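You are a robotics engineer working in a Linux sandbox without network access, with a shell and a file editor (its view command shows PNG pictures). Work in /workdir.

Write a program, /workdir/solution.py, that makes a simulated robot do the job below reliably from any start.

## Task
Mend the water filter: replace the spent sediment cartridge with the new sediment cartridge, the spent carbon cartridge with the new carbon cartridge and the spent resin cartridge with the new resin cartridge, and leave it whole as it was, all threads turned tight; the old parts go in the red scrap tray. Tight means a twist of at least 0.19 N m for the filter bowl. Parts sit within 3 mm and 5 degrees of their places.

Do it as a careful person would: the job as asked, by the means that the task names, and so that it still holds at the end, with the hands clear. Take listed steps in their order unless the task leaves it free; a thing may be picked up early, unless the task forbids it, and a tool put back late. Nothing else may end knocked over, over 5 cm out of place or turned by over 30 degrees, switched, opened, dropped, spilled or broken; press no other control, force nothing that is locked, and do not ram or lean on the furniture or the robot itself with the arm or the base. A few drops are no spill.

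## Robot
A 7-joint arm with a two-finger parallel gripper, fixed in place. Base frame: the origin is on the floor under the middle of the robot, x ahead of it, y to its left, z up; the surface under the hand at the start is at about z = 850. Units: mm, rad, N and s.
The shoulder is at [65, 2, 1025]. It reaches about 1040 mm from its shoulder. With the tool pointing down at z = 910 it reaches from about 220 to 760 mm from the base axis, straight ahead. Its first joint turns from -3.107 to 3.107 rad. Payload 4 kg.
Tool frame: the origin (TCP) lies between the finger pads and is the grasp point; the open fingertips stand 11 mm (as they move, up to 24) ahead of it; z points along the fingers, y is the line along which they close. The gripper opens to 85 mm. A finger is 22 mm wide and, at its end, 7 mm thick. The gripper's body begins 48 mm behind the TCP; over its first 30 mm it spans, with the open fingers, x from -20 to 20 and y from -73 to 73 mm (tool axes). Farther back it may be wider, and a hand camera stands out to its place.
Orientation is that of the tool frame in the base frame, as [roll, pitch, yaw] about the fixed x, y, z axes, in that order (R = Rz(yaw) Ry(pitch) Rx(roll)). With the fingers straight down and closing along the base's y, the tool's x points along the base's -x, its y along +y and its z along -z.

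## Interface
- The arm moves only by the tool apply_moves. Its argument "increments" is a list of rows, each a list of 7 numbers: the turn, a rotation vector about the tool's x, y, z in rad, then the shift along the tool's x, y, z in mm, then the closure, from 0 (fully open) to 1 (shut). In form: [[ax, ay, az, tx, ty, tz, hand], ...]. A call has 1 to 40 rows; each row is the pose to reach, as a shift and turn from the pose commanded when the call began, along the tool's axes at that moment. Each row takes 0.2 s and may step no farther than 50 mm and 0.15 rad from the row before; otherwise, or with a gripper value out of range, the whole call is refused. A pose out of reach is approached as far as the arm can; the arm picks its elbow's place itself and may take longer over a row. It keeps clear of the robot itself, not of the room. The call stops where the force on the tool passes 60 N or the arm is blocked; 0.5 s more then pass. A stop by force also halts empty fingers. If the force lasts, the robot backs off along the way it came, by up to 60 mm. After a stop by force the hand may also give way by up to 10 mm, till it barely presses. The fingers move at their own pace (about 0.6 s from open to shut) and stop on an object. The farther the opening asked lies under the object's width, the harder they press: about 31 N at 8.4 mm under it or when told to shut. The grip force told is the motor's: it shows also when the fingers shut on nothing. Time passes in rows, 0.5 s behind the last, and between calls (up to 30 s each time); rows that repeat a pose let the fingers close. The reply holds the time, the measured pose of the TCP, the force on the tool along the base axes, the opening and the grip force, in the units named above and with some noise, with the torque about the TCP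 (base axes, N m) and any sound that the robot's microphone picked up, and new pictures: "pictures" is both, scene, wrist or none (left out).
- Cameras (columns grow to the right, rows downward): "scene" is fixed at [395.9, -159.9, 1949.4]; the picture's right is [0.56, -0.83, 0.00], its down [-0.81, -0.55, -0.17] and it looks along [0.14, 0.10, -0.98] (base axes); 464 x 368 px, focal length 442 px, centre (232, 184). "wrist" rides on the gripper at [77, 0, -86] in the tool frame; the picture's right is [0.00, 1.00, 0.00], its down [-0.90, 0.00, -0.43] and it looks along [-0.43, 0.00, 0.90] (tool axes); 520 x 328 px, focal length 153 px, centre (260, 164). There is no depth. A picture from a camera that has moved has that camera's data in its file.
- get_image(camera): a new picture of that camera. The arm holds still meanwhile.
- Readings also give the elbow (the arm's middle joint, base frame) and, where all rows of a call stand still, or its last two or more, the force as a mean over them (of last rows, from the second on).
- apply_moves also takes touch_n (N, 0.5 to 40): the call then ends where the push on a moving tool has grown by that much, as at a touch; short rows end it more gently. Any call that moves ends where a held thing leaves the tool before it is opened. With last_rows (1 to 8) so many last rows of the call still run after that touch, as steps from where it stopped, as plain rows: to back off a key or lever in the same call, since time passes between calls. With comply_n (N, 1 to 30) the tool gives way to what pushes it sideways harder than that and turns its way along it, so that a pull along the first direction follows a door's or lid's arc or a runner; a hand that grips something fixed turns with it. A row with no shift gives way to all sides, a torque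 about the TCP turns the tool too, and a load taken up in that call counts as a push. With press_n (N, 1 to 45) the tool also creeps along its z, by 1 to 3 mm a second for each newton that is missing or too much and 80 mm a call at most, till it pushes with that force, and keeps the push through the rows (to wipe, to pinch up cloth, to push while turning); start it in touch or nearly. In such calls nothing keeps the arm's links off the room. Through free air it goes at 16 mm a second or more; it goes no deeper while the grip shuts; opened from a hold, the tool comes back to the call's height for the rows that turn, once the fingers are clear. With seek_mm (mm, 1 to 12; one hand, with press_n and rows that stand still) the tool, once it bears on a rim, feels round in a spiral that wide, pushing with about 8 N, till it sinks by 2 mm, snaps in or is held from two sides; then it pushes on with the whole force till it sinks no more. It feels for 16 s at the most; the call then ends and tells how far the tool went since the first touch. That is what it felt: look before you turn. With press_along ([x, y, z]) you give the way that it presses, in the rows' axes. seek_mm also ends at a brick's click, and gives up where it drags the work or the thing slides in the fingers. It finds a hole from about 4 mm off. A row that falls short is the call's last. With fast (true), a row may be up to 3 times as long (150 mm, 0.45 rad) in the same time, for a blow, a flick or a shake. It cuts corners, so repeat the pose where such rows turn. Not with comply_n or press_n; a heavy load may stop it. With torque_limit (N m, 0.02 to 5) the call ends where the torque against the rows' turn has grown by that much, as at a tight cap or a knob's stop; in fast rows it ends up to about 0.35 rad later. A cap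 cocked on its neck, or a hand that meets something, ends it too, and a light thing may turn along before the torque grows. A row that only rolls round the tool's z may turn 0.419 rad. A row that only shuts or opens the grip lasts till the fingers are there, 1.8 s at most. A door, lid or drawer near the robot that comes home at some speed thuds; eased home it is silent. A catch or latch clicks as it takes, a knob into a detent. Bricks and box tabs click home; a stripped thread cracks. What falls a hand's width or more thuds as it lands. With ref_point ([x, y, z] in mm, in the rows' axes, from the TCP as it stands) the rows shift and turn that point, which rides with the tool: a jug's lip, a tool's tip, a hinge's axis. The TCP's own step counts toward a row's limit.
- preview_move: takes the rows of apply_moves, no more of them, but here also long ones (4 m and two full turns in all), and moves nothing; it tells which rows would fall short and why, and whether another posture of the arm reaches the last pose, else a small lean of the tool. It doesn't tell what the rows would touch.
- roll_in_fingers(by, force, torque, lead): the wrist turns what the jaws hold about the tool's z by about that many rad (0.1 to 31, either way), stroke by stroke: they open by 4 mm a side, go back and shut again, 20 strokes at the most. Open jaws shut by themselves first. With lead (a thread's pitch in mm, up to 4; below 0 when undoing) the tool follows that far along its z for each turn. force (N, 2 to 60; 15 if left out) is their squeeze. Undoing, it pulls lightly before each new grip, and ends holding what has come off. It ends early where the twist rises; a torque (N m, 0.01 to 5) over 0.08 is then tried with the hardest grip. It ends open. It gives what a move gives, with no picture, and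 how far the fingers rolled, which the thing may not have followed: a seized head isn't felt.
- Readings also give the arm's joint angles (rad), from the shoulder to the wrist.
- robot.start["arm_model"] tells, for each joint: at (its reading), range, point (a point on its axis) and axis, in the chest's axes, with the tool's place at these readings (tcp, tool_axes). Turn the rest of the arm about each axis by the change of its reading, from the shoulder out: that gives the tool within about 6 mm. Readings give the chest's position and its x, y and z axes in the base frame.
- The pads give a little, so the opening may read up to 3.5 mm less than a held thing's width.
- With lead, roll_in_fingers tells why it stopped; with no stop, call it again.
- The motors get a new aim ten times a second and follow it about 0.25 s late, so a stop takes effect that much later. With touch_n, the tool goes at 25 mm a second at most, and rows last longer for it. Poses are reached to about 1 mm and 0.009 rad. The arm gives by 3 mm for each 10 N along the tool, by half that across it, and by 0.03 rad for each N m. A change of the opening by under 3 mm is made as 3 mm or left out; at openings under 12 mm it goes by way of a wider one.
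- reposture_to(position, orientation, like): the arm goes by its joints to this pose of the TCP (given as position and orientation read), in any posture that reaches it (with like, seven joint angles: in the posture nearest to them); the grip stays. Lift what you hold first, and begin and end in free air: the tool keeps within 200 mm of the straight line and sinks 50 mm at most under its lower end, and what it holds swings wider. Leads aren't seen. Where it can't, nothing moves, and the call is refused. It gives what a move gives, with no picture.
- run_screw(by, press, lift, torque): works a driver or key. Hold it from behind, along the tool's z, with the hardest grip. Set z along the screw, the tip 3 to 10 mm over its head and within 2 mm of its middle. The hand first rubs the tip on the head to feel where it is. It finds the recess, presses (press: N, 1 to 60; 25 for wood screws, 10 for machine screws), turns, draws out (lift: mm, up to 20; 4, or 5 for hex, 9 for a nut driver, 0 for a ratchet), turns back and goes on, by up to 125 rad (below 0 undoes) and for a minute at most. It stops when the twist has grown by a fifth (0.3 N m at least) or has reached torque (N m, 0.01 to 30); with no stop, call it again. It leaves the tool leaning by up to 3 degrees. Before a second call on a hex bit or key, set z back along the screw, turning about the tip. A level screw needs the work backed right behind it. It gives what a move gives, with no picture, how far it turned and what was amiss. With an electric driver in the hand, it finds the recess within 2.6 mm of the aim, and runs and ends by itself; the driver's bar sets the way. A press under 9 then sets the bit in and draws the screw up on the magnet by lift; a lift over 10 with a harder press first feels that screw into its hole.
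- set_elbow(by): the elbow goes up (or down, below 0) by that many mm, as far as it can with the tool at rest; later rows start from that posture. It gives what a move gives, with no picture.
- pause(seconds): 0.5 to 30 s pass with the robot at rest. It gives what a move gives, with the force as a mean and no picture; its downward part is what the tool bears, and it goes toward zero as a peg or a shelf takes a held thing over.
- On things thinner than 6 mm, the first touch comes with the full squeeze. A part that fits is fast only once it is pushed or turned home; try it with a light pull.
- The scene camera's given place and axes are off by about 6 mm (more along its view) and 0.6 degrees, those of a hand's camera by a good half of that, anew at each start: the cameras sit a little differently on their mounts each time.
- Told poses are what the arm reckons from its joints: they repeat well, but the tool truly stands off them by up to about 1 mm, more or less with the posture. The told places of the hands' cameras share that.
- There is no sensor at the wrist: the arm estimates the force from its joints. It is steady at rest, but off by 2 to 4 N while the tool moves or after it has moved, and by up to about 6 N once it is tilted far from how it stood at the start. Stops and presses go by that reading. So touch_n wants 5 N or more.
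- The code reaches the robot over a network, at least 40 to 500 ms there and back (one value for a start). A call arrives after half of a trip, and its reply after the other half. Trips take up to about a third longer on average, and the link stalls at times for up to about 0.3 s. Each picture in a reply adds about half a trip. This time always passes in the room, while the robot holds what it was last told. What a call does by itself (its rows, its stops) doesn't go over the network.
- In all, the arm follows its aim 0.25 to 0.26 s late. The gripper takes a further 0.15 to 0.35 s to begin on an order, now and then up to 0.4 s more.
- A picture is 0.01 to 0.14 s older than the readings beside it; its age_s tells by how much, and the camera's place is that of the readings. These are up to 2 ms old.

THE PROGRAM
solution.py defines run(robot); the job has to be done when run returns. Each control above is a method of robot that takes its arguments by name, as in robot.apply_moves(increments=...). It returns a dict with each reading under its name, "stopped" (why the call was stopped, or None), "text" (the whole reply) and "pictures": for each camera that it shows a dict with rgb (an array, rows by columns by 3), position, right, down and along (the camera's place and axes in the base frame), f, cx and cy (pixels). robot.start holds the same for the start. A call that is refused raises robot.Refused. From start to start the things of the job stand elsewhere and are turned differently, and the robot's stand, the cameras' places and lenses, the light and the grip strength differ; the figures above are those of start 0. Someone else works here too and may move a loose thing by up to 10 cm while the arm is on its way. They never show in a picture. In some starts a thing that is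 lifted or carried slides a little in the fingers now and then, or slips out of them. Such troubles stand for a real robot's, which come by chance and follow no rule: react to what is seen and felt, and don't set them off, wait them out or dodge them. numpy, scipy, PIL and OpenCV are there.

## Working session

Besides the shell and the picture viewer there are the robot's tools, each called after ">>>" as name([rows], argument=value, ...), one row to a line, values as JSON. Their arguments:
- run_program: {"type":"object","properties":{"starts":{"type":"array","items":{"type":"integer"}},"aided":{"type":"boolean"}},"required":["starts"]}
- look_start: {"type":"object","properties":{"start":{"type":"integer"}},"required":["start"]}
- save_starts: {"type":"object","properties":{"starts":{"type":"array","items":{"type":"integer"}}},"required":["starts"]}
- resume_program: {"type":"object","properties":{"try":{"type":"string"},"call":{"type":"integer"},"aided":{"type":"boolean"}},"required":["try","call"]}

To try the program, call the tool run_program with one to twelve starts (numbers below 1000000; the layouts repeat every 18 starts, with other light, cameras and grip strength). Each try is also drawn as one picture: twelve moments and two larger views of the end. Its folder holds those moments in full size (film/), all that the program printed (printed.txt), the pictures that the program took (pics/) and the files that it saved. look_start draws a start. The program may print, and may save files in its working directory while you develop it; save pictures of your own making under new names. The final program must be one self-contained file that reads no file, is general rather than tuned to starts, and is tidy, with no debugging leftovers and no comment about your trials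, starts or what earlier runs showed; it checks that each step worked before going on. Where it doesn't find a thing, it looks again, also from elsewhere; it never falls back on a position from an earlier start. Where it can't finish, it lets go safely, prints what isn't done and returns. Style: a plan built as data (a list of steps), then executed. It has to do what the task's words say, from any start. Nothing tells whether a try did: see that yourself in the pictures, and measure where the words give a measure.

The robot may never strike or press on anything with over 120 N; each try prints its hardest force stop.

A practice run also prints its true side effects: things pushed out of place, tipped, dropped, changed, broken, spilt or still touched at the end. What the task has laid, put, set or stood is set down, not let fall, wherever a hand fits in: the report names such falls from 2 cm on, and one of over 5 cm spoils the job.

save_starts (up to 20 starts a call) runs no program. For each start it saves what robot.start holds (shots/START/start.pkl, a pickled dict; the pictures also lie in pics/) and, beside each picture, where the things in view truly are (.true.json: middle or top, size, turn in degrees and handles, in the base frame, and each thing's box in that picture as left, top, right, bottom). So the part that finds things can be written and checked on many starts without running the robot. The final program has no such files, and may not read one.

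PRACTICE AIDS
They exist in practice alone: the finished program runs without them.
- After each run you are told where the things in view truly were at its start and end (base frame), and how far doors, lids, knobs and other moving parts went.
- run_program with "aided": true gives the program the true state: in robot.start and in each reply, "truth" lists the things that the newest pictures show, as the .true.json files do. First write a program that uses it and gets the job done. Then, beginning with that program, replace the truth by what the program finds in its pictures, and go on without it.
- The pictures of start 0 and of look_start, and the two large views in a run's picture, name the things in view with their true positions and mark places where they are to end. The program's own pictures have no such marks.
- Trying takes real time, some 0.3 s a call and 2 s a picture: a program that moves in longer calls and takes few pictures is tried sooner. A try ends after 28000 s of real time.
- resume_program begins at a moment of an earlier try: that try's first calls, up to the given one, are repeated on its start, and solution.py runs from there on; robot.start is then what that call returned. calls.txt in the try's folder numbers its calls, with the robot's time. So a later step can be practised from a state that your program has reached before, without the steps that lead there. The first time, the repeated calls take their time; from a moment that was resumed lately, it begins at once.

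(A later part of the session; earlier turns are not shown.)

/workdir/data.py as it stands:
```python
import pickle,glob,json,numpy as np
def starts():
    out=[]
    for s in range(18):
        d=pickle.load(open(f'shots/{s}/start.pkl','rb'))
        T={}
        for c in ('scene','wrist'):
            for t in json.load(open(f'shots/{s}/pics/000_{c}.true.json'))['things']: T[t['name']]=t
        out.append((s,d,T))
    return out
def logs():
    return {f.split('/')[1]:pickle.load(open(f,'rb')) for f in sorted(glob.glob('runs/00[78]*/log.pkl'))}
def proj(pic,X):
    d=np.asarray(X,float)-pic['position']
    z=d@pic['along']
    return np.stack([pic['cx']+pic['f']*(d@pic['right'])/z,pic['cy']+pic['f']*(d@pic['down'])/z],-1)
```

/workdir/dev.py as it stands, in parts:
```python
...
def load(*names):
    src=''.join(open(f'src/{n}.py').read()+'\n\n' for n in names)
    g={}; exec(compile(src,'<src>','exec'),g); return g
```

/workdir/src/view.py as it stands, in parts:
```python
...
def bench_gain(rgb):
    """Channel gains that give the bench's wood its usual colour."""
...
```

View /workdir/start0/pics/000_scene.png

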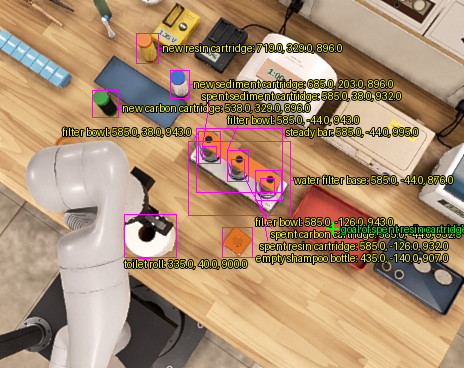

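```bash
cd /workdir && cat > sheet.py <<'E'
import numpy as np, cv2
from PIL import Image
def sheet(ims,out,cols,scale=1,labels=None):
    ims=[np.clip(i,0,255).astype(np.uint8) for i in ims]
    ims=[np.dstack([i]*3) if i.ndim==2 else i for i in ims]
    ims=[cv2.resize(i,None,fx=scale,fy=scale,interpolation=cv2.INTER_CUBIC if scale>1 else cv2.INTER_AREA) if scale!=1 else i.copy() for i in ims]
    w=max(i.shape[1] for i in ims);h=max(i.shape[0] for i in ims)
    rows=(len(ims)+cols-1)//cols
    M=np.zeros((h*rows,w*cols,3),np.uint8)
    for k,i in enumerate(ims):
        if labels: 
            i=np.ascontiguousarray(i); cv2.putText(i,str(labels[k]),(3,13),0,0.45,(0,0,0),3); cv2.putText(i,str(labels[k]),(3,13),0,0.45,(255,255,0),1)
        M[(k//cols)*h:(k//cols)*h+i.shape[0],(k%cols)*w:(k%cols)*w+i.shape[1]]=i
    Image.fromarray(M).save(out)
E
python3 - <<'E'
import data,numpy as np
from sheet import sheet
L=data.logs(); l=L['008_start3']
ix=[3,4,5,6,8,9,11,16,17,18,19,23]
sheet([l[i]['pic']['rgb'] for i in ix],'v/a.png',3,1,[l[i]['tag'] for i in ix])
E
ls runs/003_start0/pics runs/004_start0/pics runs/005_start0/pics | grep png | tr '\n' ' '
```

```text
000_scene.png 000_wrist.png 004_wrist.png 006_wrist.png 010_wrist.png 011_wrist.png 013_wrist.png 015_wrist.png 023_scene.png 023_wrist.png 024_scene.png 024_wrist.png 025_scene.png 025_wrist.png 026_scene.png 026_wrist.png 027_scene.png 027_wrist.png 028_scene.png 028_wrist.png 029_scene.png 029_wrist.png 030_scene.png 030_wrist.png 032_scene.png 032_wrist.png 033_scene.png 033_wrist.png 036_wrist.png 042_scene.png 043_wrist.png 044_wrist.png 045_wrist.png 046_wrist.png 048_wrist.png 050_wrist.png 051_scene.png 052_wrist.png 053_wrist.png 054_wrist.png 062_wrist.png 063_wrist.png 064_wrist.png 066_wrist.png 068_wrist.png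 069_scene.png 070_wrist.png 071_wrist.png 073_wrist.png 074_wrist.png 079_wrist.png 081_wrist.png 082_wrist.png 083_wrist.png 084_wrist.png 085_wrist.png 086_wrist.png 087_wrist.png 090_scene.png 092_wrist.png 093_scene.png 094_wrist.png 095_wrist.png 097_wrist.png 099_wrist.png 100_wrist.png 102_wrist.png 104_scene.png 107_scene.png 
```

View /workdir/v/a.png

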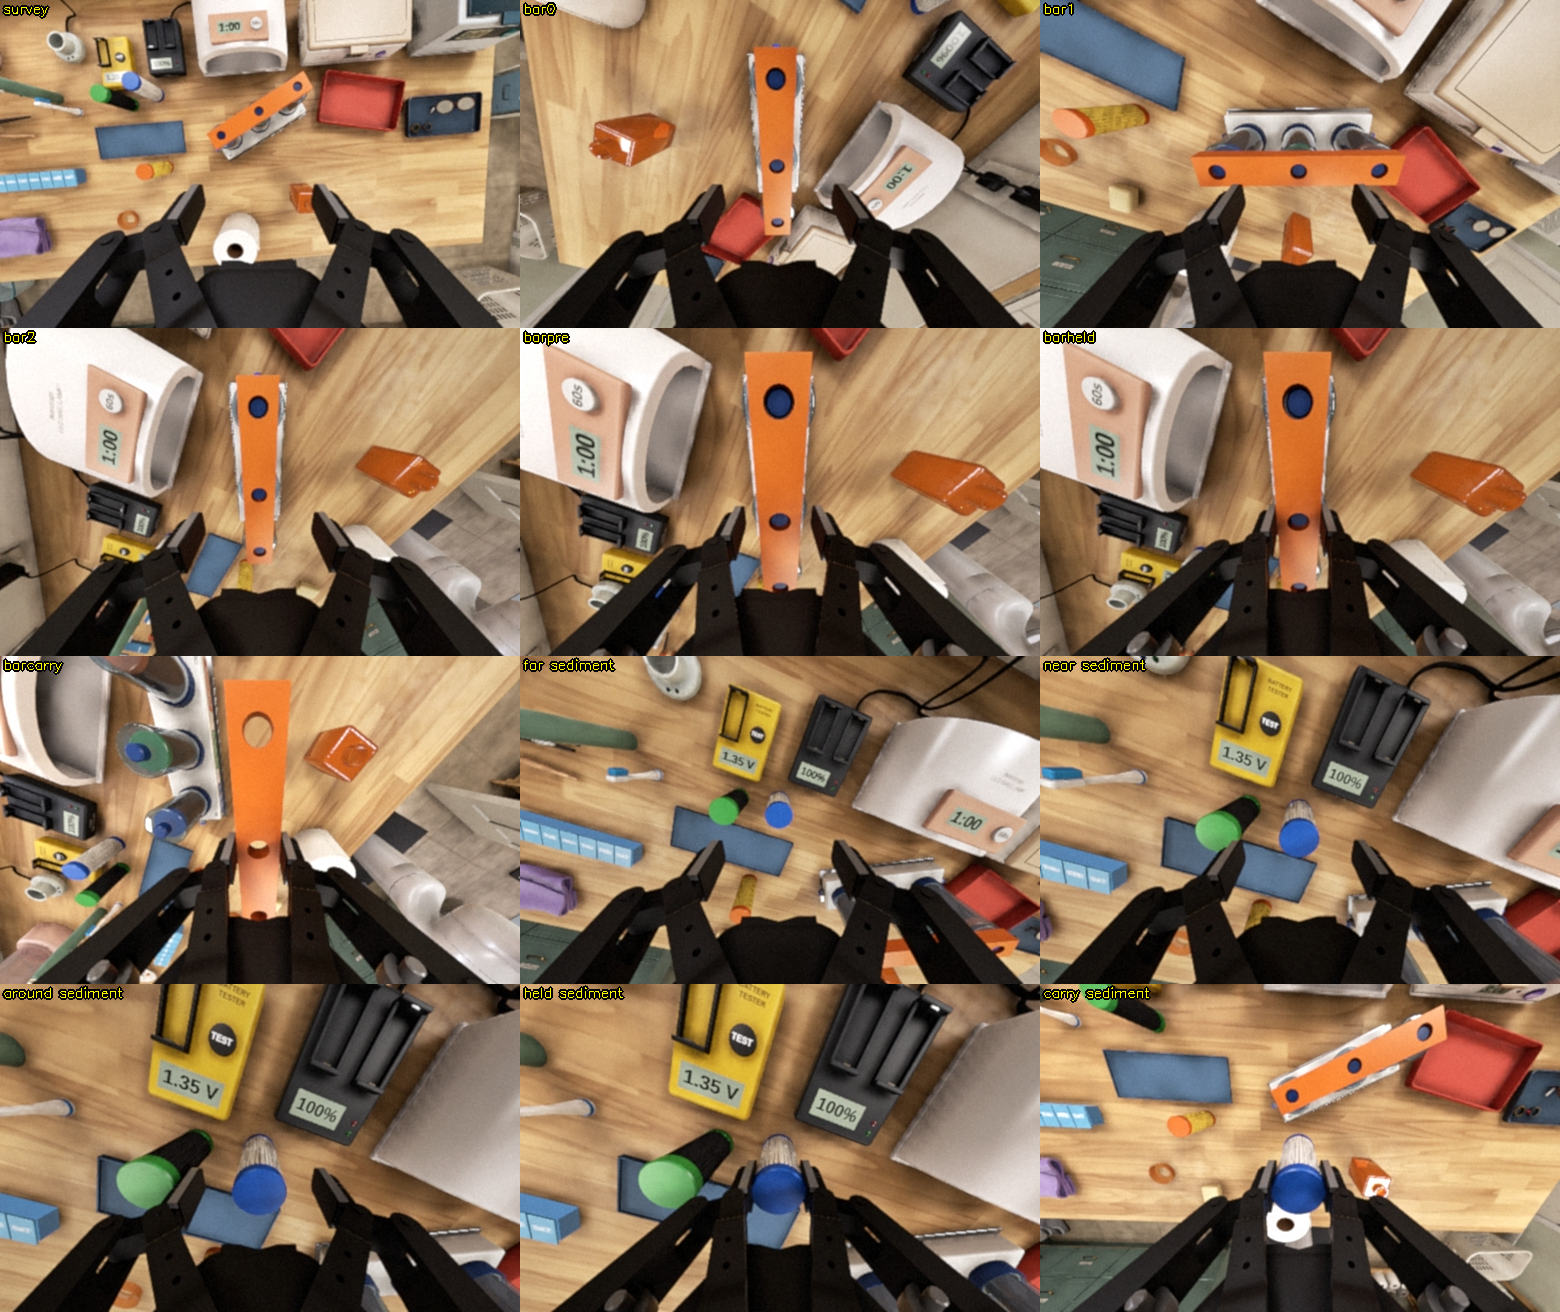

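```bash
cd /workdir && python3 - <<'E'
import glob,numpy as np
from PIL import Image
from sheet import sheet
fs=sorted(glob.glob('runs/004_start0/pics/*wrist.png'))+sorted(glob.glob('runs/005_start0/pics/*wrist.png'))
print(len(fs))
sheet([np.array(Image.open(f).convert('RGB'))[30:300,130:390] for f in fs],'v/a.png',6,1,[f.split('/')[1][:3]+' '+f.split('/')[-1][:3] for f in fs])
E
cat runs/005_start0/calls.txt | cut -c1-150 | tail -50
```

```text
33
37 166.1 s apply_moves
38 167.5 s apply_moves
39 167.6 s get_image
40 169.2 s apply_moves
41 171.8 s apply_moves
42 173.7 s apply_moves
43 174.9 s apply_moves
44 176.0 s apply_moves
45 177.2 s apply_moves
46 178.3 s apply_moves
47 179.5 s apply_moves
48 180.7 s apply_moves
49 182.2 s apply_moves
50 184.8 s apply_moves
51 186.8 s apply_moves
52 188.7 s apply_moves
53 190.1 s apply_moves
54 191.6 s apply_moves
55 191.7 s get_image
56 194.2 s apply_moves
57 195.4 s apply_moves
58 196.8 s apply_moves
59 200.0 s apply_moves
60 201.3 s apply_moves
61 202.7 s apply_moves
62 204.7 s apply_moves
63 205.7 s apply_moves
64 207.5 s apply_moves
65 209.6 s apply_moves
66 210.7 s apply_moves
67 213.9 s apply_moves
68 214.9 s apply_moves
69 217.7 s apply_moves
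70 219.8 s apply_moves
71 219.9 s get_image
72 221.7 s apply_moves
73 223.1 s apply_moves
74 223.2 s get_image
75 224.8 s apply_moves
76 225.9 s apply_moves
77 227.9 s apply_moves
78 230.0 s apply_moves
79 231.6 s apply_moves
80 233.2 s apply_moves
81 237.4 s apply_moves
82 239.8 s apply_moves
83 242.0 s apply_moves
84 242.0 s get_image
85 316.0 s roll_in_fingers
86 316.1 s get_image
```

View /workdir/v/a.png

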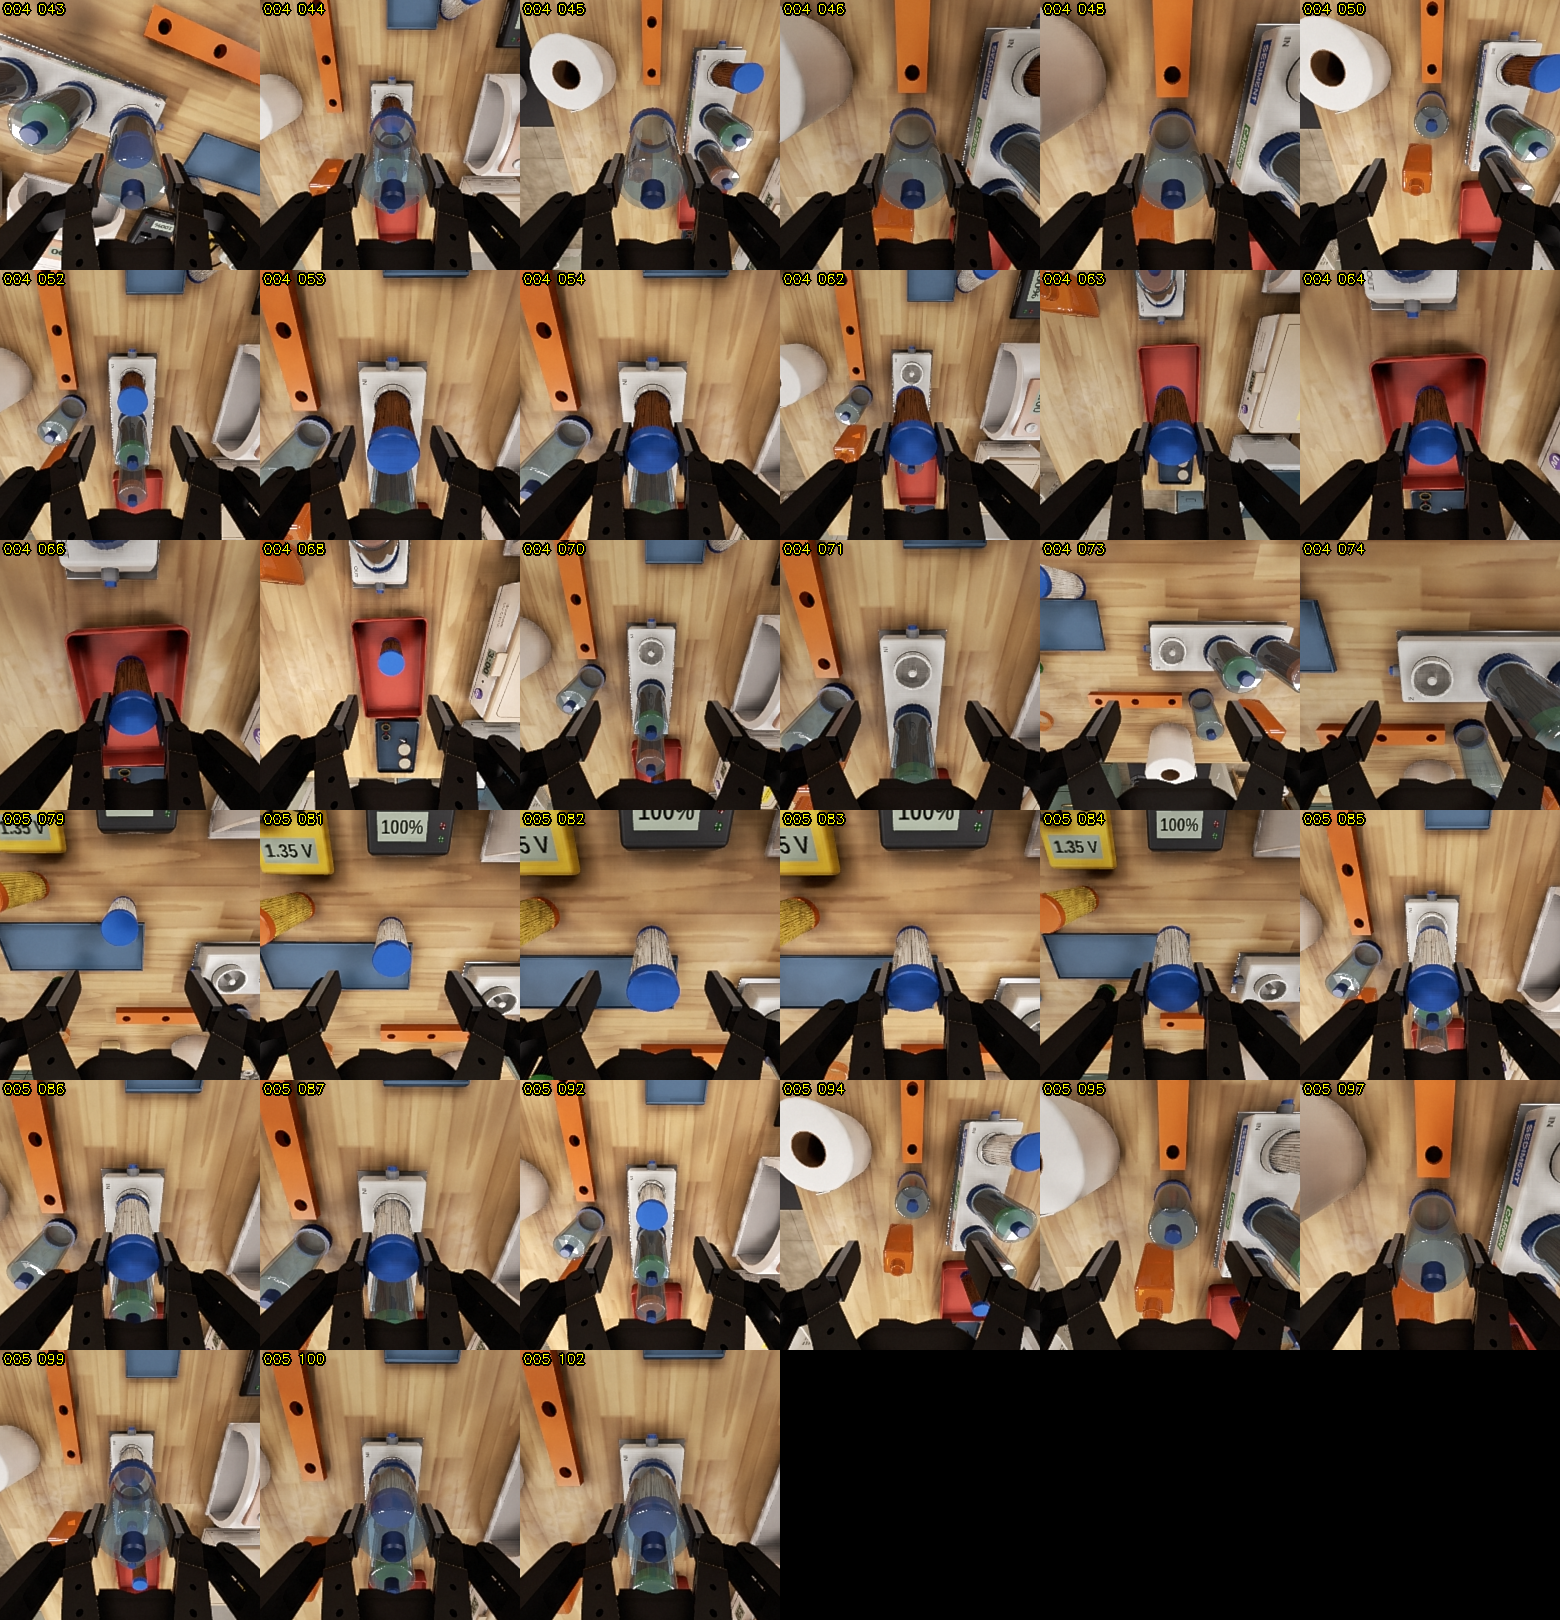

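```bash
cd /workdir && python3 - <<'E'
import data,numpy as np,dev
from sheet import sheet
globals().update(dev.load('head0','motion','view'))
L=data.logs()
for run,names in (('007_start2',['steady bar']),('008_start12',['new sediment cartridge','new carbon cartridge','new resin cartridge'])):
  for e in L[run]:
    if e['cam']!='wrist': continue
    for t in e['truth']:
        if t['name'] in names and (t['name'].split()[1] in e['tag']) and e['opening']<45 or (t['name'] in names and t['tilt']>5 and e['tag'].startswith('c')):
            print(run,e['tag'],t['name'],np.round(e['R'].T@(t['centre']-e['p']),1),t['tilt'],t['yaw'],e['opening'],t['centre'])
for run,l in L.items():
    g=np.array([bench_gain(e['pic']['rgb']) for e in l if e['cam']=='wrist'])
    print(run,np.round(g[:,1].min(),2),np.round(g[:,1].max(),2),'r/g',np.round(np.percentile(g[:,0]/g[:,1],[0,50,100]),3),'b/g',np.round(np.percentile(g[:,2]/g[:,1],[0,50,100]),3))
l=L['008_start12']
ix=[i for i,e in enumerate(l) if e['cam']=='wrist' and any(t['name'].startswith('new') and t['tilt']>5 for t in e['truth'])]
print([(i,l[i]['tag']) for i in ix])
sheet([l[i]['pic']['rgb'] for i in ix[:4]],'v/a.png',2,1.5,[l[i]['tag'] for i in ix])
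E
```

```text
007_start2 barheld steady bar [ 0.1 -0.4 18.1] 0 -70.0 33.9 [561.0, -98.0, 995.0]
007_start2 barlift steady bar [ 0.   0.1 23.2] 0 -70.0 33.9 [561.0, -98.0, 1027.0]
007_start2 barcarry steady bar [ 0.1 -0.4 23. ] 0 -70.0 33.9 [433.0, -73.0, 1037.0]
007_start2 barback steady bar [-0.  -0.6 22.7] 0 -70.0 33.9 [562.0, -98.0, 1009.0]
007_start2 bardown steady bar [ 0.1  0.4 23. ] 0 -70.0 33.9 [561.0, -98.0, 995.0]
008_start12 held sediment new sediment cartridge [ 0.3 -0.4 38.2] 0 -36.0 36.9 [593.0, 204.0, 896.0]
008_start12 lift1 sediment new sediment cartridge [-0.3 -0.  38.5] 0 -36.0 36.9 [593.0, 203.0, 924.0]
008_start12 lift2 sediment new sediment cartridge [-0.3  0.3 38.7] 0 -36.0 36.9 [593.0, 203.0, 1004.0]
008_start12 carry sediment new sediment cartridge [-0.3  0.1 38.4] 0 -53.0 36.9 [488.0, 27.0, 1072.0]
008_start12 back sediment new sediment cartridge [-0.3  0.3 38.1] 0 -36.0 36.9 [593.0, 202.0, 1004.0]
008_start12 lower sediment new sediment cartridge [-0.   0.2 37.8] 0 -36.0 36.9 [593.0, 203.0, 919.0]
008_start12 down sediment new sediment cartridge [ 0.6 -0.2 38.1] 0 -36.0 36.9 [594.0, 203.0, 896.0]
008_start12 held carbon new carbon cartridge [-0.3 -0.  37.6] 0 63.0 36.9 [587.0, 323.0, 896.0]
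008_start12 lift1 carbon new carbon cartridge [-0.5  0.1 37.4] 0 63.0 36.9 [587.0, 323.0, 925.0]
008_start12 lift2 carbon new carbon cartridge [-0.6  0.6 37.3] 0 63.0 36.9 [587.0, 322.0, 1005.0]
008_start12 carry carbon new carbon cartridge [-0.5  0.1 37.7] 0 46.0 36.9 [476.0, 105.0, 1071.0]
008_start12 back carbon new carbon cartridge [ 0.4  0.1 40.5] 1 65.0 36.9 [588.0, 323.0, 1001.0]
008_start12 lower carbon new carbon cartridge [-0.2  0.2 40.4] 1 65.0 36.9 [587.0, 323.0, 917.0]
008_start12 down carbon new carbon cartridge [ 0.2 -0.3 40.1] 0 65.0 36.9 [587.0, 324.0, 896.0]
008_start12 held resin new resin cartridge [-11.6   0.4  36.7] 0 22.0 37.2 [765.0, 187.0, 896.0]
008_start12 lift1 resin new resin cartridge [-11.6   0.2  36.7] 0 22.0 37.2 [765.0, 188.0, 923.0]
008_start12 lift2 resin new resin cartridge [-11.1   0.2  36.2] 0 22.0 37.2 [765.0, 188.0, 1004.0]
008_start12 carry resin new resin cartridge [-12.1   0.3  37. ] 1 5.0 37.2 [488.0, -18.0, 1071.0]
008_start12 back resin new resin cartridge [-249.6  117.9  103.9] 90 129.0 0.0 [595.0, 21.0, 869.0]
008_start12 clear resin new resin cartridge [-250.1  116.7  103.6] 89 128.0 70.1 [594.0, 22.0, 869.0]
007_start14 0.94 1.28 r/g [0.966 0.992 1.029] b/g [0.924 0.984 1.031]
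007_start2 0.93 1.15 r/g [0.985 1.019 1.039] b/g [0.938 0.958 0.981]
008_start10 0.95 1.26 r/g [1.003 1.061 1.099] b/g [0.934 1.003 1.025]
008_start12 0.96 1.23 r/g [0.893 0.918 0.931] b/g [0.944 0.997 1.028]
008_start13 1.01 1.28 r/g [0.97  0.994 1.035] b/g [0.963 1.033 1.061]
008_start16 0.96 1.28 r/g [0.983 1.015 1.045] b/g [0.951 0.991 1.013]
008_start3 0.89 1.28 r/g [0.946 0.976 1.013] b/g [0.916 0.949 0.973]
008_start4 1.01 1.23 r/g [0.978 1.01  1.042] b/g [0.936 0.984 1.003]
008_start5 1.07 1.29 r/g [0.937 0.959 0.983] b/g [0.956 0.995 1.019]
008_start7 0.98 1.33 r/g [0.91  0.951 0.981] b/g [0.936 0.981 1.009]
[(52, 'back resin'), (54, 'clear resin'), (56, 'tray')]
```

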